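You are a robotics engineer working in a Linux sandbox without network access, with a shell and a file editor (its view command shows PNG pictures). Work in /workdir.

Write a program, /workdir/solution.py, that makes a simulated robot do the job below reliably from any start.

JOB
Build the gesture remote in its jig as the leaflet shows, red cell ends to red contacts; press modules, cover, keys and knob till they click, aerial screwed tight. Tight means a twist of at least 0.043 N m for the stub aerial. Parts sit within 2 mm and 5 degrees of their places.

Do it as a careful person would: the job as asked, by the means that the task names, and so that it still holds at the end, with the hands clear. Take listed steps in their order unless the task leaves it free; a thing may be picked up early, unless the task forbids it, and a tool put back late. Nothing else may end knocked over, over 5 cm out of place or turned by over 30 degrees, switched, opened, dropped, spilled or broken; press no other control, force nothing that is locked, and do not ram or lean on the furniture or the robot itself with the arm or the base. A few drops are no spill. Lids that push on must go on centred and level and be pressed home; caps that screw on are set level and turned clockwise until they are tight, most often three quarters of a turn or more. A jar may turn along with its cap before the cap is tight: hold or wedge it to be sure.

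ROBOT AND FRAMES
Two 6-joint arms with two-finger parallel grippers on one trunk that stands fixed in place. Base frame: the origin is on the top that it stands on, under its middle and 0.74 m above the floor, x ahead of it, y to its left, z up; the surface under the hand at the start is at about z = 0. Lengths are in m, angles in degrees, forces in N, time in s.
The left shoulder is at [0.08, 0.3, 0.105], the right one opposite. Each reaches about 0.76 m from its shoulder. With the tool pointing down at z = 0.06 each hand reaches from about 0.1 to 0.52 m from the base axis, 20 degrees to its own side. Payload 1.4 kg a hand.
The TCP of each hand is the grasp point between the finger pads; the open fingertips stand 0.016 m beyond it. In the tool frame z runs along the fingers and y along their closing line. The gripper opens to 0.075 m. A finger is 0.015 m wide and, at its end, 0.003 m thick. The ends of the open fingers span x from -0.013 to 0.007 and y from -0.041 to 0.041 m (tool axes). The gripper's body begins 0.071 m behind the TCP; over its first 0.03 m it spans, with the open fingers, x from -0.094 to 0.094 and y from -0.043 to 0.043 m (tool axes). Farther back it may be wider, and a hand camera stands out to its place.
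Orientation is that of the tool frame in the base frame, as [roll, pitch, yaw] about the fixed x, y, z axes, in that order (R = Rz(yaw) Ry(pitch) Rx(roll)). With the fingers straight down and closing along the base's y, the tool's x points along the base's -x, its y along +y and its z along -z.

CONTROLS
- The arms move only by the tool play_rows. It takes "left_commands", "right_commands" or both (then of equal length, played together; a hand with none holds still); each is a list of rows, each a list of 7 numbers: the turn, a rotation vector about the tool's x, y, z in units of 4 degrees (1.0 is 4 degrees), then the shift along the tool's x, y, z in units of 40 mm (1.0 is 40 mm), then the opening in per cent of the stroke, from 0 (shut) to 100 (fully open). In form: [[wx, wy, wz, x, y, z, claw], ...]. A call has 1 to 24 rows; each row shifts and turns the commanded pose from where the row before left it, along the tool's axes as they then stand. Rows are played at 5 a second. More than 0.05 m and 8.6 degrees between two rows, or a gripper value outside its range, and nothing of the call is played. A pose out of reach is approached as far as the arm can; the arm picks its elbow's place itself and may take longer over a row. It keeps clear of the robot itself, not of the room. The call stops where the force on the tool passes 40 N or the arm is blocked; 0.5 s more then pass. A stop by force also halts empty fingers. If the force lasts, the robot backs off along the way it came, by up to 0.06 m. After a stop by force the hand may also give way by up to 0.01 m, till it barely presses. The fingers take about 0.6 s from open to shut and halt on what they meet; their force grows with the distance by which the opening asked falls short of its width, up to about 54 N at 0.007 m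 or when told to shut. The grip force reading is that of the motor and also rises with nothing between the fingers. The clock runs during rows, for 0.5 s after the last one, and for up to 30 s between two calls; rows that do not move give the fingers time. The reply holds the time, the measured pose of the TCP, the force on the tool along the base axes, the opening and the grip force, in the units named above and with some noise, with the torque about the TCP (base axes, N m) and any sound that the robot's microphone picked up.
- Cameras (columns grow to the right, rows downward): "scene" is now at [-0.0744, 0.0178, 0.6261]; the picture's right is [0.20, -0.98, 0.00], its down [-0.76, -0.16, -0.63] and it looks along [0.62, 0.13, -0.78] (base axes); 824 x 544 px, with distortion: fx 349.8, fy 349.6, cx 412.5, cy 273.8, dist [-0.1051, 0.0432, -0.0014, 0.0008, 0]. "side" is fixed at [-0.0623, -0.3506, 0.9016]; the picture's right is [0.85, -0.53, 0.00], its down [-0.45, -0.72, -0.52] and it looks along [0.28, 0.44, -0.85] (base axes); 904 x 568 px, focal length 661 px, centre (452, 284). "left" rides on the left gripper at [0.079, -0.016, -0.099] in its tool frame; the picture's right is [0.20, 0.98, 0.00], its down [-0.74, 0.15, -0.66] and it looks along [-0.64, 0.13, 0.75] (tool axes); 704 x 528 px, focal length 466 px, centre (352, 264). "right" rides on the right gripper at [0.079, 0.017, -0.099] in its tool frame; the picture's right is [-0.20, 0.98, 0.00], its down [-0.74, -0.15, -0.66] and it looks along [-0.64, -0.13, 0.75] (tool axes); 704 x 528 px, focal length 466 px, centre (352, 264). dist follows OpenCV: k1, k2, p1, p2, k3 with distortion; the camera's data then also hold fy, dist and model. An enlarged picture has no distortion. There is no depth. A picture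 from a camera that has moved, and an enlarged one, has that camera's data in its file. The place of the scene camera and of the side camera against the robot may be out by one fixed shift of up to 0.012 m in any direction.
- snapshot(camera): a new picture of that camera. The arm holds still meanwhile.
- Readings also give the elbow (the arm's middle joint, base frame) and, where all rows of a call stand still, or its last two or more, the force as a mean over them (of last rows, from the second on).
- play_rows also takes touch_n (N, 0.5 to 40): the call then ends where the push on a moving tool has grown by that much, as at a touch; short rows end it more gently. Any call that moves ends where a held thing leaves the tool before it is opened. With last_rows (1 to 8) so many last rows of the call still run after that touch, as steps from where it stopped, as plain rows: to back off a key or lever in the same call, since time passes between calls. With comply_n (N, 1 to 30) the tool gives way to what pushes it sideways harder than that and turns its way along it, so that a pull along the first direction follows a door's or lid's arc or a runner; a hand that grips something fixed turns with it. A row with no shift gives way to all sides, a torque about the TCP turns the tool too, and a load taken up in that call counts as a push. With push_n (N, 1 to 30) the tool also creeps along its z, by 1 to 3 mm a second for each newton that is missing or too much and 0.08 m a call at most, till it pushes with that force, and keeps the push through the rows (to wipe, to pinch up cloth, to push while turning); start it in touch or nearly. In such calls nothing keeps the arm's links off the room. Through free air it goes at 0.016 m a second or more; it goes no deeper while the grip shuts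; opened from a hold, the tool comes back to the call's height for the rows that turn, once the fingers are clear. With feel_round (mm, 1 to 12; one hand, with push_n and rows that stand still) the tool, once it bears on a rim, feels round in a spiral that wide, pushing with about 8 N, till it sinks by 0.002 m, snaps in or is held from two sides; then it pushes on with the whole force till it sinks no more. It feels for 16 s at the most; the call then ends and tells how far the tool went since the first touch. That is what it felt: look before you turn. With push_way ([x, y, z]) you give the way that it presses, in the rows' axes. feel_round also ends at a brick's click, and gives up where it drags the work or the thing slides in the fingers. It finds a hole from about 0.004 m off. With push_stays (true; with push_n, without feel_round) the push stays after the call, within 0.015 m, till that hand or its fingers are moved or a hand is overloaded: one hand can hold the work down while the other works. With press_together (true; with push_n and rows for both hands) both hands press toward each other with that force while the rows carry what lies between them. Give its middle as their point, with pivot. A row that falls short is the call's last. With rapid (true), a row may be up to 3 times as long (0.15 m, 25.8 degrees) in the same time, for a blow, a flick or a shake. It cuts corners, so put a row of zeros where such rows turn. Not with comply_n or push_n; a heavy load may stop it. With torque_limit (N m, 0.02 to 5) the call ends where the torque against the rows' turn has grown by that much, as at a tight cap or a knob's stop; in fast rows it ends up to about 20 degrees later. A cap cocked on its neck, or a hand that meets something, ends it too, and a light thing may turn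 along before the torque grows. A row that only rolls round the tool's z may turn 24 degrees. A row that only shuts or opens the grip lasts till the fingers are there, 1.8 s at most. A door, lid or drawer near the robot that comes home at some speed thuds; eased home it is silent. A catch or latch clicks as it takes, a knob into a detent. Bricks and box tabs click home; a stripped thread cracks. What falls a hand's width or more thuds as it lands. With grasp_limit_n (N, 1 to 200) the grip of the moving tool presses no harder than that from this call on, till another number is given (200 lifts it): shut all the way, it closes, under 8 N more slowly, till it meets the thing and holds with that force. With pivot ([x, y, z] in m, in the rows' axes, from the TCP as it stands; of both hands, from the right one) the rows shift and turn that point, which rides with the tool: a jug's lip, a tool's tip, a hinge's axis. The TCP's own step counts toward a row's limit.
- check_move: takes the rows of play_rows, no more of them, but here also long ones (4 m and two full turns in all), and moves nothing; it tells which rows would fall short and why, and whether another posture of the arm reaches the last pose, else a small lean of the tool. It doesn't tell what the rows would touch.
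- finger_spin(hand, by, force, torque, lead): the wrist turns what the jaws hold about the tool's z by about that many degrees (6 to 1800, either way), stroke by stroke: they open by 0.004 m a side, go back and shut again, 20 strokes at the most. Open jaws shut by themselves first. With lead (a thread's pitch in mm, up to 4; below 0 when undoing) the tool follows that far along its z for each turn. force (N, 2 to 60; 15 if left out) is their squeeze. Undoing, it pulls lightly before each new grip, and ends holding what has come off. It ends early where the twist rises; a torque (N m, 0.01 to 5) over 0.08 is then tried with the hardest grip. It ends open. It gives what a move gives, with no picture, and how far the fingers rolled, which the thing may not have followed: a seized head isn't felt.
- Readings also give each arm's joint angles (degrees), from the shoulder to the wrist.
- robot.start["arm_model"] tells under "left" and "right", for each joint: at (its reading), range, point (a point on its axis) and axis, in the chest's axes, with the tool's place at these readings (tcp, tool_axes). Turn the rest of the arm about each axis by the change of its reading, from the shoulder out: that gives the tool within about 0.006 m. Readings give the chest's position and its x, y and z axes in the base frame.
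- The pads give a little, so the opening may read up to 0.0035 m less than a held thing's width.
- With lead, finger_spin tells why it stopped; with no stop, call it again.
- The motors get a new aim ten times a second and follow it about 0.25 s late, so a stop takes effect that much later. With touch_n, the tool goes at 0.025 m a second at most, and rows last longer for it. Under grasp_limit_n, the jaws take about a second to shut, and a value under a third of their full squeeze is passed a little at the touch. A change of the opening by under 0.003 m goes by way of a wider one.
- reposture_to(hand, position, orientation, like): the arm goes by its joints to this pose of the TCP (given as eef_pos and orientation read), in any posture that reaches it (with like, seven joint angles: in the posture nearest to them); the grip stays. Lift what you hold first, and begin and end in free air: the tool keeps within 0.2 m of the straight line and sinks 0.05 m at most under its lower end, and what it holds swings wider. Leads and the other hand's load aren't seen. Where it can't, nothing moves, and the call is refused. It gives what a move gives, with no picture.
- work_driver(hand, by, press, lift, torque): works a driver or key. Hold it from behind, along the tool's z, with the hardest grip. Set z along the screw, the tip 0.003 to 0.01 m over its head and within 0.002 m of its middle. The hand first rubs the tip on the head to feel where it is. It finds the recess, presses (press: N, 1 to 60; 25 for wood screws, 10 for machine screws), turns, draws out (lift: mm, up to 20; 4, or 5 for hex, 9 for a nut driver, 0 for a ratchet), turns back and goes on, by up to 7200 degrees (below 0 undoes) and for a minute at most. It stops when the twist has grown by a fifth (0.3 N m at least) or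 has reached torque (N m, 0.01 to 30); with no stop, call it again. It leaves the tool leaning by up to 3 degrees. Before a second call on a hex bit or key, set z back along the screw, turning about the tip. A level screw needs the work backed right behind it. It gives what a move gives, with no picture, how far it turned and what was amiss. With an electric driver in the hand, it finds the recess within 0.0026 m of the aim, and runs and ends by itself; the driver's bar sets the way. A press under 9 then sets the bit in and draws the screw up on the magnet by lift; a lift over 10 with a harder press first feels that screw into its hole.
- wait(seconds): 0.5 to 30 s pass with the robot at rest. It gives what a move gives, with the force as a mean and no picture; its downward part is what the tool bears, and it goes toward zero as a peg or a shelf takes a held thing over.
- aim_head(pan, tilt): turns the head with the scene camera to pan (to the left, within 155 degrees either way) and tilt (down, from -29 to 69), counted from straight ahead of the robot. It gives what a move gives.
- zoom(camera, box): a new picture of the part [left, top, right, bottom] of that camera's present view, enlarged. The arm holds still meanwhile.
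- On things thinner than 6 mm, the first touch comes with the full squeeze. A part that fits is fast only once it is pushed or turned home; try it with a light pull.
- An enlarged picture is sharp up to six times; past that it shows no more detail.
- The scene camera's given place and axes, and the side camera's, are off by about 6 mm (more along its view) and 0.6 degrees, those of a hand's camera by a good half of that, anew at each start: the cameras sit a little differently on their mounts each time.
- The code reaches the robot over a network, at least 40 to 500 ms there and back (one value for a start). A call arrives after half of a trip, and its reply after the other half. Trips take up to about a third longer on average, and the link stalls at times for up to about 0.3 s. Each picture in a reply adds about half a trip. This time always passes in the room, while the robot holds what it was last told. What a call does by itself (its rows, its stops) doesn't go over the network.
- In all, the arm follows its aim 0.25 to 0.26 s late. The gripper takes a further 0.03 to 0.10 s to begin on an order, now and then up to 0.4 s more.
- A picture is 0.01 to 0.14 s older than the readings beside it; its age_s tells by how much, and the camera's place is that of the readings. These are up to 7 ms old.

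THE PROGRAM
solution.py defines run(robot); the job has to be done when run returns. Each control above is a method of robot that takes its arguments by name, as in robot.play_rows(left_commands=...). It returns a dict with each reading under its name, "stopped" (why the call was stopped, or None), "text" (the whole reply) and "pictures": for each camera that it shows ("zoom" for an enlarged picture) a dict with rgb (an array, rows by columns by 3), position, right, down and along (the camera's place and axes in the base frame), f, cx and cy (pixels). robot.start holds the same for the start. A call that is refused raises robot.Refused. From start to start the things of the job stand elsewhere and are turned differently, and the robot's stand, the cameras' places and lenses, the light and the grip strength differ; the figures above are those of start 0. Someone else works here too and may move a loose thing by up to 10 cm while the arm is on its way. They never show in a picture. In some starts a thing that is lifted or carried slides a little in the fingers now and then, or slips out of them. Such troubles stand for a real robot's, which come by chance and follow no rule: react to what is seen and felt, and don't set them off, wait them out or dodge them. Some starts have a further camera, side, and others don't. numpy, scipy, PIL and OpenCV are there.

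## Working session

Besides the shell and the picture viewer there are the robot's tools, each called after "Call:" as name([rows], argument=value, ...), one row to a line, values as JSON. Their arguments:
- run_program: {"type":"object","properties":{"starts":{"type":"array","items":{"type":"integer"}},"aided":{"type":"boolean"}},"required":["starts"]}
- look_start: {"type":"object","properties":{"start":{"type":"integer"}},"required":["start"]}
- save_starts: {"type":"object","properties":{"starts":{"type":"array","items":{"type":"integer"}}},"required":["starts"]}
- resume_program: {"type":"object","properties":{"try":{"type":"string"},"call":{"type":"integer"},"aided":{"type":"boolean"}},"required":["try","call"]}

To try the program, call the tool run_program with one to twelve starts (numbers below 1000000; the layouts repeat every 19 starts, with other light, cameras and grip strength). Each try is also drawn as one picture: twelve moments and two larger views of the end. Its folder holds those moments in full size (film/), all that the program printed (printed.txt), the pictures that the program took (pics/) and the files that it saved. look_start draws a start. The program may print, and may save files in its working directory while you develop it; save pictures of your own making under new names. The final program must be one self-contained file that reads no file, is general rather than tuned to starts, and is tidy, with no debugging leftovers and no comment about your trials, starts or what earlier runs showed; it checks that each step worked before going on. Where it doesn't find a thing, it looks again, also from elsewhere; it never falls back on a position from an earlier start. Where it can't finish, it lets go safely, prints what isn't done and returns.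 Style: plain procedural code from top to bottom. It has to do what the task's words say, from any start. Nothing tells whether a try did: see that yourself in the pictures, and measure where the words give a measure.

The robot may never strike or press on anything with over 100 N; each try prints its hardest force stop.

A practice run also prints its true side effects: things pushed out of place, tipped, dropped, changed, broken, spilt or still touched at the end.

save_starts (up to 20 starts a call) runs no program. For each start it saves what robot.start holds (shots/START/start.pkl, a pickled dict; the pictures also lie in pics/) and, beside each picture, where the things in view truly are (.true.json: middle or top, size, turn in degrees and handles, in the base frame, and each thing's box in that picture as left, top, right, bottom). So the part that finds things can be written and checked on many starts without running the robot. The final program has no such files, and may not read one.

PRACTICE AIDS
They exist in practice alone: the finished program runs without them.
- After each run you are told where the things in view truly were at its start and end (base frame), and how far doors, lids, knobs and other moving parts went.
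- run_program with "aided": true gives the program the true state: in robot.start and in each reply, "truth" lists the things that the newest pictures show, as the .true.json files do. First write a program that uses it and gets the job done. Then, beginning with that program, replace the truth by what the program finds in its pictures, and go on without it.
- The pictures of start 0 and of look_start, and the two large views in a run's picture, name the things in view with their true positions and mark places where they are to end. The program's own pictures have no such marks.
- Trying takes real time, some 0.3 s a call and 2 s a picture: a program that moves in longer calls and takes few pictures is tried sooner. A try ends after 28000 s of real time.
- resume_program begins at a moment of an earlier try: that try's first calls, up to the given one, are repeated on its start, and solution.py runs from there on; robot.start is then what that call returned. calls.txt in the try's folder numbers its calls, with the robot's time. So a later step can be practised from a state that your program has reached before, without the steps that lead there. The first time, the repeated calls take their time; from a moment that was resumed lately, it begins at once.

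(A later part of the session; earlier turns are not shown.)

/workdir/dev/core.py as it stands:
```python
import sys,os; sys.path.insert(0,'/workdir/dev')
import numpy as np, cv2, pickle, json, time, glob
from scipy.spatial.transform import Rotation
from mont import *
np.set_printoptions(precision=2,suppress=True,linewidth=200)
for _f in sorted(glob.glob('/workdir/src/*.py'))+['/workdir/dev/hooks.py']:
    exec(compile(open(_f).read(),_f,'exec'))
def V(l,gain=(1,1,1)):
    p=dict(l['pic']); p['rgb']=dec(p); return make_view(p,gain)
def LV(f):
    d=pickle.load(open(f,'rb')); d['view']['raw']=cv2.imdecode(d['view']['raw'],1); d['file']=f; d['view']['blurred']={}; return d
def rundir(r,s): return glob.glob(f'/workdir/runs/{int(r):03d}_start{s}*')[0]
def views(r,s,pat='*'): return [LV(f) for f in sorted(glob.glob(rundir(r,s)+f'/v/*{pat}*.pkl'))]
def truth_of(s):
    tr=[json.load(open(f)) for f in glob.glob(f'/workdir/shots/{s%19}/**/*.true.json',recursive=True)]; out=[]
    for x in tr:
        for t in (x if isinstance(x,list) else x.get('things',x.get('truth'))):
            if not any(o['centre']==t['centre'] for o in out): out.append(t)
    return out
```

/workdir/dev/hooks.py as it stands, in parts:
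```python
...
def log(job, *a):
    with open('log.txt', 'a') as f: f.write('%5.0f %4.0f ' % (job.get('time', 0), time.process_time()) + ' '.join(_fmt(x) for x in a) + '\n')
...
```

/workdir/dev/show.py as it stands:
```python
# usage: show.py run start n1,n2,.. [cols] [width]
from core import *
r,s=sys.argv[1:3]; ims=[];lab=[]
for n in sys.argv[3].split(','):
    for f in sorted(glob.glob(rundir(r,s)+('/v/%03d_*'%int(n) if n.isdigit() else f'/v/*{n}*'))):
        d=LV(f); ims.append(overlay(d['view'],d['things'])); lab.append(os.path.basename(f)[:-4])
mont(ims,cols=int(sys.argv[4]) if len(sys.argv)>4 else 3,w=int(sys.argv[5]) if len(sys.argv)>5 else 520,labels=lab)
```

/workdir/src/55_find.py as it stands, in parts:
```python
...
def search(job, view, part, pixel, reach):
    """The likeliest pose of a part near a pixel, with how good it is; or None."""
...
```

Call:
run_program(starts=[64,69,58])

```text
start 64: the program ran to its end; ended at 1714 s after 1229 calls; force stops 0; side effects: none; picture: runs/024_start64/film.png
truly, at the start (base frame, m): red-tipped cell middle [0.146, 0.222, 0.007], turned 165.0 degrees; red-tipped cell middle [0.142, -0.095, 0.007], turned 157.0 degrees; red-tipped cell middle [0.337, 0.341, 0.025], turned 59.0 degrees; main board middle [0.44, 0.275, 0.043], turned -90.0 degrees; tilt module middle [0.227, 0.207, 0.024], turned 45.0 degrees; screen module middle [0.182, 0.016, 0.009], turned -69.0 degrees; radio module middle [0.268, -0.226, 0.025], turned -2.0 degrees; buzzer middle [0.246, 0.108, 0.025], turned 175.0 degrees; remote cover middle [0.426, -0.14, 0.036], turned -107.0 degrees; blue key cap middle [0.357, -0.286, 0.008], turned -180.0 degrees; purple key cap middle [0.143, -0.135, 0.006],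 turned -87.0 degrees; yellow key cap middle [0.18, -0.13, 0.006], turned 157.0 degrees; green key cap middle [0.393, -0.275, 0.024], turned 171.0 degrees; red key cap middle [0.19, -0.224, 0.006], turned -96.0 degrees; white key cap middle [0.31, -0.261, 0.024], turned 35.0 degrees; speed knob middle [0.369, 0.418, 0.012], turned 3.0 degrees
truly, at the end (base frame, m): red-tipped cell middle [0.323, 0.061, 0.028], turned -90.0 degrees; red-tipped cell middle [0.35, 0.061, 0.028], turned 90.0 degrees; red-tipped cell middle [0.378, 0.061, 0.028], turned -90.0 degrees; main board middle [0.351, 0.061, 0.052], turned -90.0 degrees; tilt module middle [0.381, 0.106, 0.045], turned 88.0 degrees; screen module middle [0.379, 0.061, 0.046], turned 91.0 degrees; radio module middle [0.38, 0.018, 0.045], turned 89.0 degrees; buzzer middle [0.331, 0.094, 0.046], turned -1.0 degrees; remote cover middle [0.351, 0.061, 0.049], turned -90.0 degrees; blue key cap middle [0.347, 0.069, 0.064], turned 151.0 degrees; purple key cap middle [0.346, 0.039, 0.064], turned -93.0 degrees; yellow key cap middle [0.346, 0.009, 0.064], turned -179.0 degrees; green key cap middle [0.318, 0.069, 0.064], turned -115.0 degrees; red key cap middle [0.317, 0.039, 0.064], turned -17.0 degrees; white key cap middle [0.317, 0.009, 0.064], turned -55.0 degrees; speed knob middle [0.331, 0.121, 0.066], turned 113.0 degrees
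Trying again: the board did not go in.
The remote is built.

start 69: the program ran to its end; ended at 1742 s after 935 calls; force stops 0; side effects: none; picture: runs/024_start69/film.png
truly, at the start (base frame, m): red-tipped cell middle [0.142, 0.117, 0.007], turned -93.0 degrees; red-tipped cell middle [0.219, -0.025, 0.025], turned -116.0 degrees; red-tipped cell middle [0.449, -0.108, 0.025], turned -64.0 degrees; main board middle [0.44, 0.175, 0.043], turned -90.0 degrees; tilt module middle [0.278, -0.202, 0.024], turned 96.0 degrees; screen module middle [0.19, -0.23, 0.009], turned -88.0 degrees; radio module middle [0.266, 0.002, 0.025], turned -137.0 degrees; buzzer middle [0.502, -0.012, 0.025], turned -84.0 degrees; remote cover middle [0.44, -0.255, 0.036], turned -90.0 degrees; blue key cap middle [0.351, -0.187, 0.024], turned -48.0 degrees; purple key cap middle [0.295, -0.248, 0.024], turned -52.0 degrees; yellow key cap middle [0.244, -0.388, 0.008], turned 1.0 degrees; green key cap middle [0.178, -0.11, 0.006], turned 128.0 degrees; red key cap middle [0.287, -0.387, 0.008], turned -179.0 degrees; white key cap middle [0.289, -0.42, 0.006], turned -70.0 degrees; speed knob middle [0.179, 0.231, 0.008], turned -157.0 degrees
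truly, at the end (base frame, m): red-tipped cell middle [0.322, -0.04, 0.028], turned -90.0 degrees; red-tipped cell middle [0.35, -0.04, 0.028], turned 90.0 degrees; red-tipped cell middle [0.378, -0.041, 0.028], turned -90.0 degrees; main board middle [0.35, -0.04, 0.052], turned -91.0 degrees; tilt module middle [0.381, 0.004, 0.045], turned 91.0 degrees; screen module middle [0.378, -0.041, 0.046], turned 89.0 degrees; radio module middle [0.38, -0.084, 0.046], turned -91.0 degrees; buzzer middle [0.33, -0.007, 0.046], turned -94.0 degrees; remote cover middle [0.35, -0.04, 0.049], turned -90.0 degrees; blue key cap middle [0.346, -0.032, 0.064], turned -162.0 degrees; purple key cap middle [0.346, -0.062, 0.064], turned -51.0 degrees; yellow key cap middle [0.346, -0.092, 0.064], turned 63.0 degrees; green key cap middle [0.317, -0.032, 0.064], turned 171.0 degrees; red key cap middle [0.317, -0.062, 0.064], turned 35.0 degrees; white key cap middle [0.317, -0.092, 0.064], turned 110.0 degrees; speed knob middle [0.331, 0.02, 0.066], turned 96.0 degrees
Trying again: the white key is not where it was.
The remote is built.

start 58: the program ran to its end; ended at 1575 s after 1028 calls; force stops 0; side effects: none; picture: runs/024_start58/film.png
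truly, at the start (base frame, m): red-tipped cell middle [0.26, 0.418, 0.017], turned 109.0 degrees; red-tipped cell middle [0.154, -0.087, 0.007], turned -113.0 degrees; red-tipped cell middle [0.318, 0.38, 0.025], turned 87.0 degrees; main board middle [0.44, 0.275, 0.043], turned -90.0 degrees; tilt module middle [0.383, -0.279, 0.024], turned 122.0 degrees; screen module middle [0.349, -0.213, 0.025], turned 124.0 degrees; radio module middle [0.479, 0.004, 0.025], turned -172.0 degrees; buzzer middle [0.229, 0.323, 0.025], turned -4.0 degrees; remote cover middle [0.44, -0.155, 0.036], turned -90.0 degrees; blue key cap middle [0.175, -0.184, 0.006], turned -20.0 degrees; purple key cap middle [0.345, -0.11, 0.024], turned 95.0 degrees; yellow key cap middle [0.174, -0.083, 0.008], turned 174.0 degrees; green key cap middle [0.311, -0.126, 0.024], turned -85.0 degrees; red key cap middle [0.215, -0.314, 0.006], turned 6.0 degrees; white key cap middle [0.163, -0.261, 0.006], turned 83.0 degrees; speed knob middle [0.338, 0.222, 0.026], turned -70.0 degrees
truly, at the end (base frame, m): red-tipped cell middle [0.35, 0.061, 0.028], turned 90.0 degrees; red-tipped cell middle [0.378, 0.061, 0.028], turned -90.0 degrees; red-tipped cell middle [0.322, 0.06, 0.028], turned -90.0 degrees; main board middle [0.35, 0.061, 0.052], turned -91.0 degrees; tilt module middle [0.381, 0.105, 0.045], turned 87.0 degrees; screen module middle [0.378, 0.06, 0.046], turned -91.0 degrees; radio module middle [0.38, 0.017, 0.046], turned -91.0 degrees; buzzer middle [0.33, 0.094, 0.046], turned 90.0 degrees; remote cover middle [0.35, 0.06, 0.049], turned -91.0 degrees; blue key cap middle [0.346, 0.069, 0.064], turned -64.0 degrees; purple key cap middle [0.346, 0.039, 0.064],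 turned 170.0 degrees; yellow key cap middle [0.346, 0.009, 0.064], turned 94.0 degrees; green key cap middle [0.317, 0.069, 0.064], turned 64.0 degrees; red key cap middle [0.317, 0.039, 0.064], turned 96.0 degrees; white key cap middle [0.317, 0.009, 0.064], turned -98.0 degrees; speed knob middle [0.331, 0.121, 0.066], turned -160.0 degrees
Trying again: the cell is not where it was.
The remote is built.
```

```bash
cd /workdir; rm -rf runs/*/pics; python - <<'EOF'
import cv2,numpy as np
ims=[cv2.resize(cv2.imread(f'/workdir/runs/024_start{s}/end_zoom.jpg'),(520,343)) for s in (64,69,58)]
cv2.imwrite('/tmp/a.png',np.hstack(ims))
EOF
for s in 64 69 58; do echo == $s; W=150 ./lg 24 $s 60 'ERR|NOT YET|reply.*(thud|leant|reach|stopp|crack)|END|gap under|fell short|rough'; W=150 ./lg 24 $s 3 'spin'; done
```

```text
== 64
  257   41 NOT YET cell fast False off 10.48
  275   42 NOT YET cell fast False off 5.00
  309   45   reply 208 stopped in row 4 (left hand): the held thing left the tool; the commanded pose is now the measured one  F [-0.4 0.4 1.2] [0.7 0
  310   45 NOT YET cell fast False off 8.15
  314   46 NOT YET cell fast False off 5.44
  360   51 NOT YET cell fast False off inf
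  378   51 NOT YET cell fast False off 8.33
  532   69 ERR 402 the board did not go in 
 1701  132 gap under 0.70 [0.3 0.1 -0.8 0.3 0.2 0.6]
 1714  133 END 1228 [] MB 239
 1669  132 spin [-41.6 43.7 50.8 79.2 -6.1 -43.3] twist 0.06 idle 0.05 0.05 True [-0.1 0.6 0.4]
 1685  132 spin [-41.6 43.4 51.6 78.6 -6.3 -43.3] twist 0.17 idle 0.03 0.04 True [-0.4 1.0 -1.1]
 1701  132 spin [-41.7 43.4 50.9 78.2 -6.2 -43.1] twist 0.22 idle 0.06 0.05 True [2.3 -2.5 1.7]
== 69
  181   37 NOT YET cell fast False off 8.24
 1202   88 ERR 672 the white key is not where it was 
 1723   98 gap under 0.82 [-0.8 -0.2 0.7 0.2 1.3 0.1]
 1741   99 END 934 [] MB 235
 1684   98 spin [27.5 28.5 76.3 70.9 -3.0 25.2] twist 0.06 idle 0.01 0.05 True [-0.8 -1.4 -0.8]
 1703   98 spin [27.5 28.6 76.4 71.0 -3.2 25.2] twist 0.18 idle 0.03 0.05 True [-2.1 -1.3 -1.9]
 1723   98 spin [27.6 28.7 75.9 71.1 -3.0 25.4] twist 0.21 idle 0.06 0.05 True [-0.8 -0.2 -0.6]
== 58
  226   33 NOT YET cell fast False off 5.68
  229   33 NOT YET cell fast False off 5.82
  264   37 NOT YET cell fast False off 7.07
  268   37 NOT YET cell fast False off 6.06
  453   50 ERR 299 the cell is not where it was 
 1561   94 gap under 0.79 [0.1 0.2 -0.7 0.4 0.8 -0.5]
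 1575   95 END 1027 [] MB 236
 1528   94 spin [-44.1 42.4 53.4 76.2 -11.0 -42.0] twist 0.05 idle 0.03 0.05 True [-1.4 2.1 -2.3]
 1544   94 spin [-44.0 42.3 53.5 75.7 -10.7 -42.5] twist 0.19 idle 0.03 0.05 True [-0.3 0.4 -2.0]
 1561   94 spin [-44.2 42.6 52.2 76.7 -11.1 -42.4] twist 0.25 idle 0.08 0.05 True [-0.5 -0.3 1.2]
```

View /tmp/a.png

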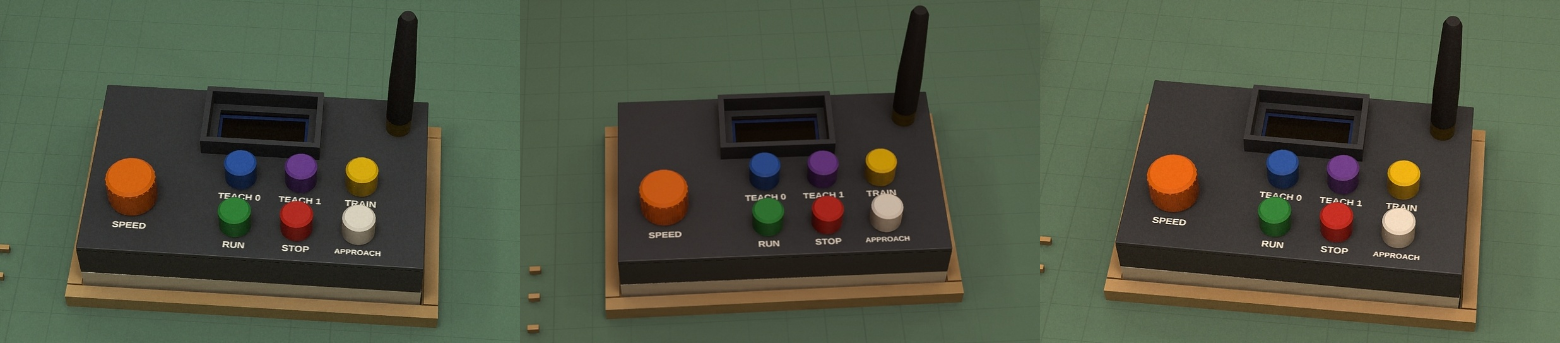

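```bash
cd /workdir && grep -v '  search\|  view\|sink\|locate\|remote\|checkpoint' runs/024_start64/log.txt | awk '$1>=200 && $1<=420' | cut -c1-170
```

```text
  219   38 look cell (0.57 0.68) [-0.2 3.7 -4.2] 17.08 2.53
  219   38 plan cell right 3.71 True tilt 17.62 6.48 1.11  
  228   38 grip 14.00 12.90 [0.2 1.5 -0.6] gap 3.50
  238   39 in hand cell 0.37 [0.0 0.3 0.2 -0.6 0.2 -0.0] w 12.90 [37.3 37.4 28.0 30.4 29.4 12.8 16.3 5.8]
  238   39 aimed 0.95 0.24
  246   40 in hand cell 0.37 [-0.3 -0.4 0.4 0.3 -0.1 0.5] w 12.90 [37.4 38.6 34.1 30.4 28.6 9.6 26.4 4.0]
  246   40 aimed 0.88 0.42
  252   40 drawn [1.1 6.1 7.5]
  254   40 lowered cell [-0.0 5.6 3.2]
  254   40 release gap 5.00
  257   41 placed cell [62.3 73.5 52.2 64.2 60.8 82.8] 0.43 [0.4 3.8 5.1 14.2 -5.8 -1.7] off 10.48
  257   41 NOT YET cell fast False off 10.48
  275   42 placed cell [91.7 81.7 64.0 70.0 72.5 96.9] 0.60 [0.6 3.1 5.1 13.3 2.4 -0.8] off 5.00
  275   42 NOT YET cell fast False off 5.00
  275   42 plan cell left 2.20 True tilt 3.30 31.56 3.88  
  279   44 look cell (0.65 0.70) [0.4 -1.6 -2.2] 12.52 19.58
  279   44 plan cell left 3.65 True tilt 2.24 1.13 1.40  
  288   44 grip 14.00 12.90 [-0.5 -0.3 0.8] gap 2.50
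  292   44 in hand cell 0.53 [-1.9 0.4 -0.6 0.1 -1.9 0.7] w 12.90 []
  292   44 aimed 1.13 2.01
  299   45 in hand cell 0.47 [-0.1 -0.2 0.1 -0.2 -0.1 0.3] w 12.90 []
  299   45 aimed 1.17 2.18
  304   45 drawn [0.7 1.3 4.2]
  306   45 lowered cell [0.2 0.9 2.3]
  306   45 release gap 2.00
  309   45   reply 208 stopped in row 4 (left hand): the held thing left the tool; the commanded pose is now the measured one  F [-0.4 0.4 1.2] [0.7 0.7 0.0]
  310   45 placed cell [53.0 49.4 48.9 52.1 52.4 72.4] 0.44 [0.1 -1.2 3.8 11.9 2.1 1.3] off 8.15
  310   45 NOT YET cell fast False off 8.15
  314   46 placed cell [70.5 68.1 73.2 65.7 69.9 92.1] 0.56 [-0.0 0.4 5.2 12.5 4.9 1.8] off 5.44
  314   46 NOT YET cell fast False off 5.44
  314   46 plan cell right 3.95 True tilt 22.56 774.65 168.91  
  329   48 look cell (0.65 0.84) [0.4 2.9 -2.6] 15.69 18.17
  329   48 plan cell right 2.99 True tilt 25.16 3.86 3.52  
  339   48 grip 14.00 12.90 [0.2 0.7 0.0] gap 5.00
  343   49 in hand cell 0.37 [1.0 0.3 -3.5 -0.4 1.8 0.5] w 12.90 [36.7 37.6 28.9 29.0 28.4 7.9 28.1 7.0]
  343   49 aimed 1.83 1.83
  350   50 in hand cell 0.37 [-0.0 -0.3 -0.2 0.2 -0.6 -0.0] w 12.90 [36.6 37.6 32.3 11.3 27.6 8.4 11.8 5.3]
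  350   50 aimed 2.13 1.30
  355   50 drawn [3.2 6.5 7.7]
  357   50 lowered cell [1.6 4.7 2.4]
  357   50 release gap 2.00
  360   51 placed cell [58.3 59.8 44.5 55.5 48.7 61.8] 0.23 [1.5 0.1 6.0 12.8 1.0 -3.0] off 8.38
  360   51 NOT YET cell fast False off inf
  378   51 placed cell [47.0 57.2 63.5 58.1 57.5 98.7] 0.62 [2.7 0.6 5.0 12.6 2.5 -5.9] off 8.33
  378   51 NOT YET cell fast False off 8.33
  378   51 plan cell left 4.77 True tilt 2.47 28.92 6.93  
  380   53 look cell (0.62 0.70) [0.3 -1.8 -2.7] 11.55 19.37
  380   54 plan cell left 5.25 True tilt 11.21 5.13 8.26  
  390   54 grip 14.00 13.30 [-1.0 1.0 0.2] gap 2.50
  394   54 in hand cell 0.50 [1.7 -0.0 -2.1 -0.4 -1.9 1.1] w 12.90 []
  394   54 aimed 0.99 2.18
  401   54 in hand cell 0.47 [0.7 -0.2 -0.9 0.0 0.1 -0.0] w 12.90 []
  401   54 aimed 1.50 2.10
  407   54 drawn [0.4 1.6 1.4]
  408   54 lowered cell [0.3 1.4 -0.2]
  408   54 release gap 2.00
  412   55 placed cell [107.3 83.5 66.5 87.9 80.1 68.8] 0.64 [0.3 0.0 -0.5 0.3 -3.8 -0.5] off 0.55
  412   55 DONE cell fast False off 0.55
  412   55 plan board left 0.34 True tilt 0.10 230.95 2.54  
  417   55 look board (0.49 0.74) [-1.6 -1.3 2.0] 0.61 27.52
  417   55 plan board left 0.02 True tilt 0.61 4.13 0.87  
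```

```bash
cd /workdir && awk '($1>=236 && $1<=257) || ($1>=293 && $1<=310)' runs/024_start64/log.txt | grep -v search | cut -c1-120; ls runs/024_start64/v | sed -n 40,75p | tr '\n' ' '
```

```text
  238   38 checkpoint 148 over cell
  238   38 locate right 0.59 [-0.9 -0.5 -0.7 -0.2 0.0 -0.1]
  238   38 remote 0.48 [0.1 -0.0 0.1 0.0 -0.1 0.0]
  238   38   view 36 aim
  238   39 in hand cell 0.37 [0.0 0.3 0.2 -0.6 0.2 -0.0] w 12.90 [37.3 37.4 28.0 30.4 29.4 12.8 16.3 5.8]
  238   39   view 37 hand cell
  238   39 aimed 0.95 0.24
  243   39    sink 19.00 [-0.4 -2.4 16.7] [-0.4 0.3 -0.1] F 0.90
  244   39    sink 16.00 [2.0 1.2 19.2] [0.2 -0.2 -0.1] F 0.90
  245   39    sink 17 [-0.9 -1.7 14.5] [-0.3 0.4 0.0] F 1.30
  246   39    sink 13.00 [-0.9 -0.4 12.8] [0.1 0.2 0.1] F 0.60
  246   39 locate right 0.58 [1.4 -0.7 0.4 -0.1 0.2 -0.1]
  246   39 remote 0.45 [0.1 0.0 0.0 0.0 -0.0 0.1]
  246   39   view 38 aim
  246   40 in hand cell 0.37 [-0.3 -0.4 0.4 0.3 -0.1 0.5] w 12.90 [37.4 38.6 34.1 30.4 28.6 9.6 26.4 4.0]
  246   40   view 39 hand cell
  246   40 aimed 0.88 0.42
  248   40    sink 11 [0.5 1.6 12.2] [0.3 -0.2 -0.0] F -2.10
  249   40    sink 9 [-0.7 -0.6 8.2] [0.1 0.0 -0.0] F 0.40
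  250   40    sink 7.50 [-0.6 -0.3 8.2] [0.2 -0.1 -0.0] F 1.30
  251   40    sink 4.20 [-0.5 -0.2 7.1] [0.2 -0.1 -0.0] F 6.30
  252   40 drawn [1.1 6.1 7.5]
  254   40 lowered cell [-0.0 5.6 3.2]
  254   40 release gap 5.00
  257   40 locate right 0.54 [-0.3 -0.4 0.1 0.2 -0.7 -0.1]
  257   40 remote 0.44 [0.2 0.0 0.0 -0.0 -0.1 -0.1]
  257   40   view 40 aim
  257   41 placed cell [62.3 73.5 52.2 64.2 60.8 82.8] 0.43 [0.4 3.8 5.1 14.2 -5.8 -1.7] off 10.48
  257   41   view 41 placed cell
  257   41 NOT YET cell fast False off 10.48
  257   41 checkpoint 169 after cell
  295   44    sink 19.00 [-2.2 1.2 18.0] [0.2 0.5 -0.1] F 1.50
  296   44    sink 16.00 [0.1 0.9 17.6] [0.3 -0.1 0.4] F -0.50
  297   44    sink 17 [0.1 0.3 17.0] [0.3 -0.0 0.5] F -0.70
  299   44    sink 13.00 [0.9 -0.6 13.9] [-0.0 -0.2 0.4] F 1.90
  299   44 locate left 0.48 [1.3 0.2 0.5 -0.2 0.2 0.1]
  299   44 remote 0.34 [0.2 -0.2 -0.2 0.0 -0.0 0.0]
  299   44   view 47 aim
  299   45 in hand cell 0.47 [-0.1 -0.2 0.1 -0.2 -0.1 0.3] w 12.90 []
  299   45   view 48 hand cell
  299   45 aimed 1.17 2.18
  300   45    sink 11 [-0.7 1.1 9.6] [-0.2 -0.1 -0.0] F 0.50
  301   45    sink 9 [0.5 -0.1 9.9] [-0.3 -0.3 0.0] F -1.70
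  302   45    sink 7.50 [0.5 -0.6 8.1] [-0.3 -0.3 -0.1] F 1.50
  303   45    sink 4.20 [-1.1 0.6 4.2] [-0.1 -0.2 -0.1] F 4.80
  304   45 drawn [0.7 1.3 4.2]
  306   45 lowered cell [0.2 0.9 2.3]
  306   45 release gap 2.00
  309   45   reply 208 stopped in row 4 (left hand): the held thing left the tool; the commanded pose is now the measure
  310   45 locate left 0.51 [-1.2 -0.7 -0.8 0.0 0.2 -0.2]
  310   45 remote 0.39 [0.2 -0.1 -0.1 -0.0 -0.0 0.1]
  310   45   view 49 aim
  310   45 placed cell [53.0 49.4 48.9 52.1 52.4 72.4] 0.44 [0.1 -1.2 3.8 11.9 2.1 1.3] off 8.15
  310   45   view 50 placed cell
  310   45 NOT YET cell fast False off 8.15
  310   45 checkpoint 211 after cell
040_aim.pkl 041_placed_cell.pkl 042_aim.pkl 043_placed_cell.pkl 044_look_cell.pkl 045_aim.pkl 046_hand_cell.pkl 047_aim.pkl 048_hand_cell.pkl 049_aim.pkl 050_placed_cell.pkl 051_aim.pkl 052_placed_cell.pkl 053_look_cell.pkl 054_aim.pkl 055_hand_cell.pkl 056_aim.pkl 057_hand_cell.pkl 058_aim.pkl 059_placed_cell.pkl 060_aim.pkl 061_placed_cell.pkl 062_look_cell.pkl 063_aim.pkl 064_hand_cell.pkl 065_aim.pkl 066_hand_cell.pkl 067_aim.pkl 068_placed_cell.pkl 069_look_board.pkl 070_aim.pkl 071_hand_board.pkl 072_aim.pkl 073_hand_board.pkl 074_aim.pkl 075_hand_board.pkl 
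```

```bash
cd /workdir && python dev/show.py 24 64 38,39,41,47,48,50 3 560
```

```text
(no output)
```

View /tmp/a.png

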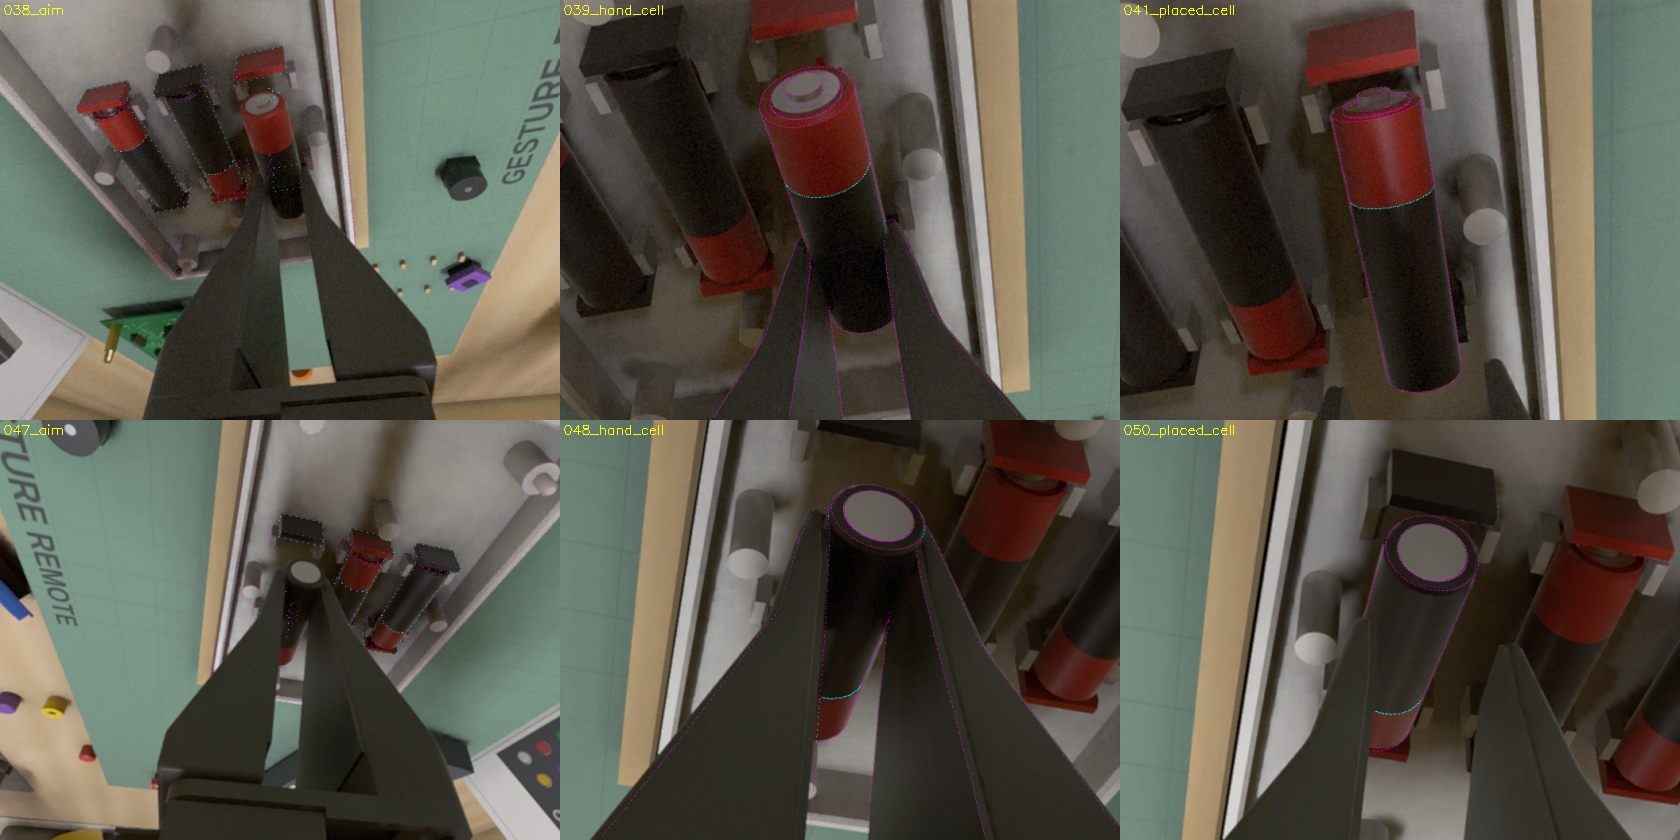

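```bash
cd /workdir && cat > dev/cells.py <<'EOF'
import sys,glob,re
for d in sorted(sum([glob.glob(f'/workdir/runs/{int(r):03d}_start*') for r in sys.argv[1:]],[])):
    L=[l for l in open(d+'/log.txt') if 'view' not in l and 'search' not in l]; row=''
    for i,l in enumerate(L):
        if 'plan cell' in l and 'none' not in l: w=l.split(); plan='%s t%s'%(w[4][0],w[8][:4])
        if 'drawn' in l:
            g=lambda s: re.search(r'\[(.*?)\]',s).group(1)
            rest=L[i+1:i+12]; low=[x for x in rest if 'lowered' in x][0]; pl=[x for x in rest if 'placed cell' in x]
            print(d[-7:],plan,'| sink',g(L[i-1]),'F',L[i-1].split()[-1],'| drawn',g(l),'| low',g(low),'| gap',[x for x in rest if 'release' in x][0].split()[-1][:3],'|',re.findall(r'\[(.*?)\]',pl[0])[1] if pl else '', 'OK' if any('DONE' in x for x in rest) else 'no', 'LEFT' if any('left the tool' in x for x in rest) else '')
EOF
python dev/cells.py 20 24
```

```text
start20 l t0.98 | sink 0.1 0.2 5.1 F -0.3] | drawn 1.6 1.6 3.4 | low 2.1 1.7 0.0 | gap 5.0 | -0.5 -0.6 -0.7 -0.5 11.8 0.2 OK 
start20 l t25.5 | sink -0.6 -0.5 4.7 F 0.3] | drawn -1.1 -2.1 3.7 | low -1.6 -2.0 -0.3 | gap 5.0 | -0.3 0.2 -0.1 0.3 -0.2 0.0 OK 
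start20 l t3.49 | sink -0.1 -0.2 5.6 F -0.3] | drawn -0.1 1.5 2.7 | low 0.4 1.7 0.1 | gap 5.0 | 0.7 -0.3 -0.8 -0.3 9.5 -0.2 OK 
start21 l t2.04 | sink 0.7 -0.5 4.3 F 0.1] | drawn 0.6 1.8 -0.2 | low 0.6 1.8 -0.2 | gap 5.0 | -0.4 -1.1 -0.9 -0.2 12.6 0.4 OK 
start21 r t2.04 | sink -0.3 0.3 3.8 F -0.1] | drawn -0.4 -0.5 0.5 | low -0.4 -0.5 0.5 | gap 5.0 | 0.4 0.8 -0.9 0.4 -12.2 -0.1 OK 
start21 l t2.31 | sink -0.4 0.2 5.4 F 0.2] | drawn 0.2 2.5 1.7 | low 1.1 2.6 0.5 | gap 5.0 | 0.1 -0.3 -0.6 -0.8 -10.9 0.0 OK 
start22 l t0.78 | sink 0.5 0.0 5.8 F 0.1] | drawn -0.2 1.6 1.1 | low -0.6 1.4 0.6 | gap 3.0 | -0.4 -0.1 -0.0 -0.2 -0.7 -0.4 OK 
start22 l t1.06 | sink 0.1 -0.0 4.6 F 0.0] | drawn 0.2 1.1 2.0 | low 1.2 1.0 0.7 | gap 5.0 | -0.3 -0.8 -0.5 -1.5 -3.7 0.0 OK 
start23 r t0.56 | sink 0.8 2.0 6.0 F 0.0] | drawn 1.8 5.8 6.3 | low 2.2 3.4 3.2 | gap 5.0 | 0.2 2.9 5.8 15.1 3.3 0.4 no 
start23 r t1.50 | sink -0.4 -1.0 3.1 F 0.0] | drawn 1.0 -1.3 -0.4 | low 1.0 -1.3 -0.4 | gap 4.0 | 0.0 0.2 -0.1 -0.3 -0.9 -0.6 OK 
start23 r t18.0 | sink -0.1 -1.2 5.5 F 0.1] | drawn 1.1 2.6 5.7 | low 0.8 2.1 -0.5 | gap 2.0 | 0.4 0.3 -0.9 0.9 -4.6 -0.3 OK 
start23 r t15.7 | sink -0.5 -1.0 3.6 F -0.2] | drawn 0.2 1.4 2.5 | low 1.0 2.1 0.4 | gap 5.0 | -0.5 0.1 -0.8 -0.1 -2.8 0.0 OK 
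start26 l t2.28 | sink -0.5 0.2 4.9 F -0.1] | drawn -0.5 1.5 4.0 | low -0.2 1.9 2.5 | gap 4.0 | -0.5 -0.1 -0.0 1.0 -1.0 0.2 OK 
start26 l t0.46 | sink 0.4 -0.5 5.5 F 0.1] | drawn 1.1 -1.8 5.1 | low 0.9 -1.2 0.4 | gap 5.0 | -0.3 -0.4 -0.8 -0.2 12.1 -0.0 OK 
start26 r t18.1 | sink -0.5 -0.7 5.1 F -0.1] | drawn 1.8 4.9 6.2 | low 0.4 4.2 3.1 | gap 5.0 | 0.5 2.7 4.9 15.3 1.6 0.5 no 
start26 r t24.9 | sink -0.5 -0.1 4.8 F -0.4] | drawn 1.7 4.0 8.5 | low 0.2 3.7 -0.1 | gap 2.0 | -0.1 0.0 -0.5 0.3 -2.3 -0.3 OK 
start38 l t0.32 | sink -0.7 -0.8 4.4 F 0.1] | drawn 0.2 1.4 3.4 | low 0.8 1.6 -0.4 | gap 5.0 | -0.9 0.5 -1.3 0.0 -5.6 -0.0 OK 
start38 l t1.30 | sink 0.4 0.7 3.4 F -0.1] | drawn -0.8 -1.1 2.0 | low -0.9 -0.5 0.8 | gap 5.0 | -0.3 -0.6 -1.0 -0.2 12.5 0.1 OK 
start38 l t0.89 | sink -0.8 0.4 4.8 F 0.4] | drawn 0.0 1.9 3.1 | low 0.7 2.2 0.5 | gap 2.0 | 0.3 -0.2 -0.3 -3.3 -5.0 -0.4 OK 
start58 l t0.65 | sink -0.1 0.3 4.5 F 1.10 | drawn -0.1 1.7 1.4 | low -0.0 1.7 0.6 | gap 5.0 | 0.2 -0.7 -1.1 -0.8 8.6 -0.3 OK 
start58 l t25.2 | sink -1.0 0.4 5.8 F 7.40 | drawn -1.7 0.1 5.3 | low -0.9 0.8 -0.7 | gap 5.0 | 0.5 -0.7 6.0 6.3 1.3 0.4 no 
start58 l t1.97 | sink -0.2 0.2 5.4 F 7.60 | drawn -1.1 -0.1 5.2 | low -1.4 -0.2 1.1 | gap 5.0 | 1.1 -1.6 4.4 7.0 0.9 -2.3 no 
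start58 r t23.7 | sink 0.5 0.4 5.3 F 1.50 | drawn 0.3 -0.9 2.7 | low 0.4 -0.8 -0.3 | gap 5.0 | -0.4 0.2 -0.3 -0.5 -0.3 -0.0 OK 
start58 l t1.78 | sink 0.6 -0.1 5.2 F 1.00 | drawn -0.1 2.0 1.4 | low 0.2 1.6 -0.1 | gap 5.0 | -0.2 -0.3 -0.8 -1.4 11.1 0.0 OK 
start64 l t2.22 | sink 0.3 -0.5 4.3 F 1.50 | drawn -0.2 1.0 1.2 | low 0.1 1.3 0.3 | gap 5.0 | -0.8 0.0 -0.0 0.0 1.0 0.1 OK 
start64 l t0.36 | sink -0.2 0.0 5.1 F 4.40 | drawn -0.3 -2.6 4.9 | low -1.2 -3.1 0.1 | gap 5.0 | -0.2 0.4 -0.1 0.4 -0.7 0.0 OK 
start64 r t17.6 | sink -0.5 -0.2 7.1 F 6.30 | drawn 1.1 6.1 7.5 | low -0.0 5.6 3.2 | gap 5.0 | 0.4 3.8 5.1 14.2 -5.8 -1.7 no 
start64 l t2.24 | sink -1.1 0.6 4.2 F 4.80 | drawn 0.7 1.3 4.2 | low 0.2 0.9 2.3 | gap 2.0 | 0.1 -1.2 3.8 11.9 2.1 1.3 no LEFT
start64 r t25.1 | sink 0.5 0.8 5.5 F 0.00 | drawn 3.2 6.5 7.7 | low 1.6 4.7 2.4 | gap 2.0 | 1.5 0.1 6.0 12.8 1.0 -3.0 no 
start64 l t11.2 | sink -0.3 0.0 4.2 F 1.80 | drawn 0.4 1.6 1.4 | low 0.3 1.4 -0.2 | gap 2.0 | 0.3 0.0 -0.5 0.3 -3.8 -0.5 OK 
start69 r t0.72 | sink -0.0 -0.1 4.1 F -1.70 | drawn 3.6 5.1 5.9 | low 3.3 3.0 2.9 | gap 5.0 | 0.7 2.8 5.7 15.0 4.5 -0.9 no 
start69 r t16.1 | sink 0.4 0.1 4.0 F 1.70 | drawn 2.2 3.2 3.9 | low 0.4 2.4 -0.9 | gap 2.0 | 0.1 0.5 -0.8 0.2 9.7 -0.2 OK 
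start69 r t2.80 | sink -0.6 -0.1 5.4 F -0.50 | drawn -1.0 -2.4 2.4 | low -1.4 -2.5 0.3 | gap 5.0 | 0.2 -0.2 -0.1 2.2 -4.2 0.4 OK 
start69 r t8.94 | sink -0.6 -0.1 4.0 F 2.50 | drawn -0.4 1.2 3.4 | low -0.8 1.0 0.1 | gap 5.0 | -0.3 0.7 -0.8 0.4 3.6 0.2 OK 
```

```bash
cd /workdir && for d in runs/020_start* runs/024_start*; do echo -n "${d: -7}: "; grep 'lowered\|over [a-z]* *[a-z]* \[' $d/log.txt | grep -v 'view\|cell\|checkpoint' | awk '/lowered/{gsub(/\]/,"",$NF); printf "%s:%s ", substr($4,1,3), $NF}'; echo; done; awk '($1>=412 && $1<=600)' runs/024_start64/log.txt | grep 'board\|remote\|aimed\|grip\|locate' | grep -v 'view\|checkpoint' | cut -c1-125 | sed -n 1,50p
```

```text
start20: boa:4.7 boa:4.5 boa:1.4 scr:4.3 til:2.2 rad:3.6 buz:1.2 cov:1.2 blu:1.3 pur:-0.2 yel:1.5 gre:1.1 red:0.3 whi:1.5 kno:0.9 aer:6.5 aer:2.3 
start21: boa:-0.1 scr:1.7 til:2.1 buz:1.7 
start22: 
start23: boa:0.7 scr:2.9 til:1.0 rad:1.2 buz:1.6 cov:3.1 blu:1.2 pur:1.2 yel:1.0 gre:1.6 red:0.8 whi:0.4 kno:0.6 aer:2.6 
start26: boa:0.5 scr:5.9 scr:5.0 scr:5.9 scr:5.5 scr:5.2 scr:5.4 scr:6.1 scr:6.0 scr:6.2 scr:5.4 scr:5.9 scr:2.0 rad:3.0 buz:1.6 
start38: boa:2.3 scr:2.2 til:2.2 rad:2.1 buz:0.4 cov:4.1 blu:0.9 pur:1.5 yel:0.6 gre:0.7 red:0.5 whi:1.2 kno:0.3 aer:2.8 
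start58: boa:2.3 scr:3.9 til:1.8 rad:3.1 buz:0.4 cov:2.1 blu:1.8 pur:1.7 yel:1.2 gre:3.7 gre:-0.2 red:1.2 whi:1.3 kno:1.2 aer:2.1 
start64: boa:5.3 boa:5.3 boa:4.4 boa:6.1 boa:6.2 boa:3.5 boa:1.1 scr:4.6 scr:0.7 til:1.2 rad:2.8 buz:0.9 cov:3.5 blu:2.3 pur:2.7 yel:0.9 gre:3.6 gre:3.4 gre:3.5 gre:2.8 red:2.5 whi:1.3 kno:0.7 aer:2.0 
start69: boa:-0.0 scr:2.1 til:2.3 rad:2.1 buz:0.4 cov:0.1 blu:1.7 pur:1.2 yel:1.7 gre:1.5 red:1.1 whi:1.4 kno:1.0 aer:2.6 
  412   54 locate left 0.54 [0.3 -1.9 -1.1 -0.0 -0.1 -0.1]
  412   54 remote 0.44 [0.2 -0.0 0.0 -0.0 -0.0 0.0]
  412   55 plan board left 0.34 True tilt 0.10 230.95 2.54  
  417   55 locate left 0.61 [-0.5 -3.8 0.2 -0.1 0.1 -0.1]
  417   55 look board (0.49 0.74) [-1.6 -1.3 2.0] 0.61 27.52
  417   55 plan board left 0.02 True tilt 0.61 4.13 0.87  
  426   56 grip 41.00 40.30 [-0.8 0.1 -0.7] gap 5.00
  432   56 locate left 0.73 [-1.2 -1.0 -1.2 -0.0 -1.0 0.0]
  432   56 remote 0.70 [0.1 0.1 -0.0 -0.0 -0.0 0.1]
  432   57 in hand board 0.45 [-0.9 0.0 0.5 0.5 0.8 0.3] w 40.30 [44.6 44.3 41.0 44.5 15.1 18.1 12.5 12.9]
  432   57 aimed 1.41 0.96
  439   57 locate left 0.74 [-0.7 -0.6 0.9 -0.0 -0.7 -0.0]
  439   57 remote 0.67 [0.1 0.0 -0.0 -0.0 -0.0 0.1]
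  439   58 in hand board 0.44 [-0.0 0.0 -0.0 0.0 0.0 -0.0] w 40.30 [44.4 43.5 42.5 42.8 16.4 17.7 14.5 13.8]
  439   58 aimed 1.44 0.99
  445   58 over board [-0.4 1.8 6.9] [0.0 0.0 0.0]
  447   58 lowered board [-0.4 2.1 5.3]
  448   58 locate left 0.74 [0.2 -0.4 0.8 0.0 -0.6 0.1]
  448   58 remote 0.62 [0.1 -0.2 0.0 -0.0 0.0 0.1]
  448   59 in hand board 0.45 [0.0 0.0 0.0 -0.1 0.1 0.0] w 40.30 [45.0 45.4 44.7 43.8 16.1 18.5 14.1 13.7]
  448   59 aimed 1.46 1.06
  456   59 locate left 0.71 [0.5 -1.5 2.3 0.0 -0.5 0.3]
  456   59 remote 0.63 [0.1 -0.0 -0.1 -0.0 -0.0 0.1]
  456   60 in hand board 0.36 [-0.1 0.1 0.1 -0.0 -0.0 0.0] w 40.30 [35.7 34.7 35.9 25.0 15.8 14.1 11.9 8.9]
  456   60 aimed 1.50 1.03
  462   60 over board [0.2 0.4 8.8] [0.0 0.0 0.0]
  464   60 lowered board [0.1 1.9 5.3]
  466   60 locate left 0.76 [-0.8 0.0 0.7 0.0 -0.4 -0.1]
  466   60 remote 0.48 [0.1 0.2 -0.1 -0.0 -0.0 0.1]
  466   61 in hand board 0.38 [0.1 0.3 -1.5 -2.1 -0.6 -0.3] w 40.30 [38.1 38.3 37.7 23.0 15.4 13.1 12.6 9.4]
  466   61 aimed 1.63 1.76
  473   61 locate left 0.55 [0.3 0.2 0.6 0.0 -0.1 0.1]
  473   61 remote 0.50 [0.1 -0.1 -0.0 -0.0 -0.0 0.1]
  473   62 in hand board 0.37 [-0.0 -0.0 -0.0 -0.1 -0.1 -0.0] w 40.30 [37.2 38.0 36.4 36.8 13.1 9.4 8.5 9.3]
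  473   62 aimed 1.64 1.85
  479   62 over board [0.4 1.4 9.5] [0.9 0.0 0.0]
  481   62 lowered board [-1.2 2.9 4.4]
  484   62 locate left 0.71 [1.7 -0.0 -1.1 0.1 -0.0 0.3]
  484   62 remote 0.54 [0.0 -0.0 -0.1 -0.0 -0.0 0.0]
  484   63 in hand board 0.40 [0.0 -0.0 0.0 0.1 0.1 0.0] w 40.30 [40.3 38.7 36.6 25.7 13.0 16.2 7.4 14.0]
  484   63 aimed 1.68 1.74
  490   63 locate left 0.70 [-2.0 0.0 0.1 0.0 0.2 -0.2]
  490   63 remote 0.51 [0.0 -0.0 -0.0 -0.0 -0.0 0.0]
  490   64 in hand board 0.39 [0.0 0.0 0.0 -0.0 -0.0 -0.0] w 40.30 [38.6 38.4 38.4 23.0 15.2 13.6 12.1 14.7]
  490   64 aimed 1.66 1.74
  496   64 over board [1.1 2.5 9.0] [-0.9 0.0 0.0]
  498   64 lowered board [-0.3 3.8 6.1]
  501   64 locate left 0.69 [0.5 -0.0 -0.4 0.0 -0.0 0.0]
  501   64 remote 0.51 [0.0 -0.0 -0.0 -0.0 -0.0 0.1]
  501   65 in hand board 0.42 [0.1 -0.0 0.0 0.0 0.6 0.1] w 40.30 [41.5 40.9 40.8 41.7 16.0 16.7 7.4 13.6]
```

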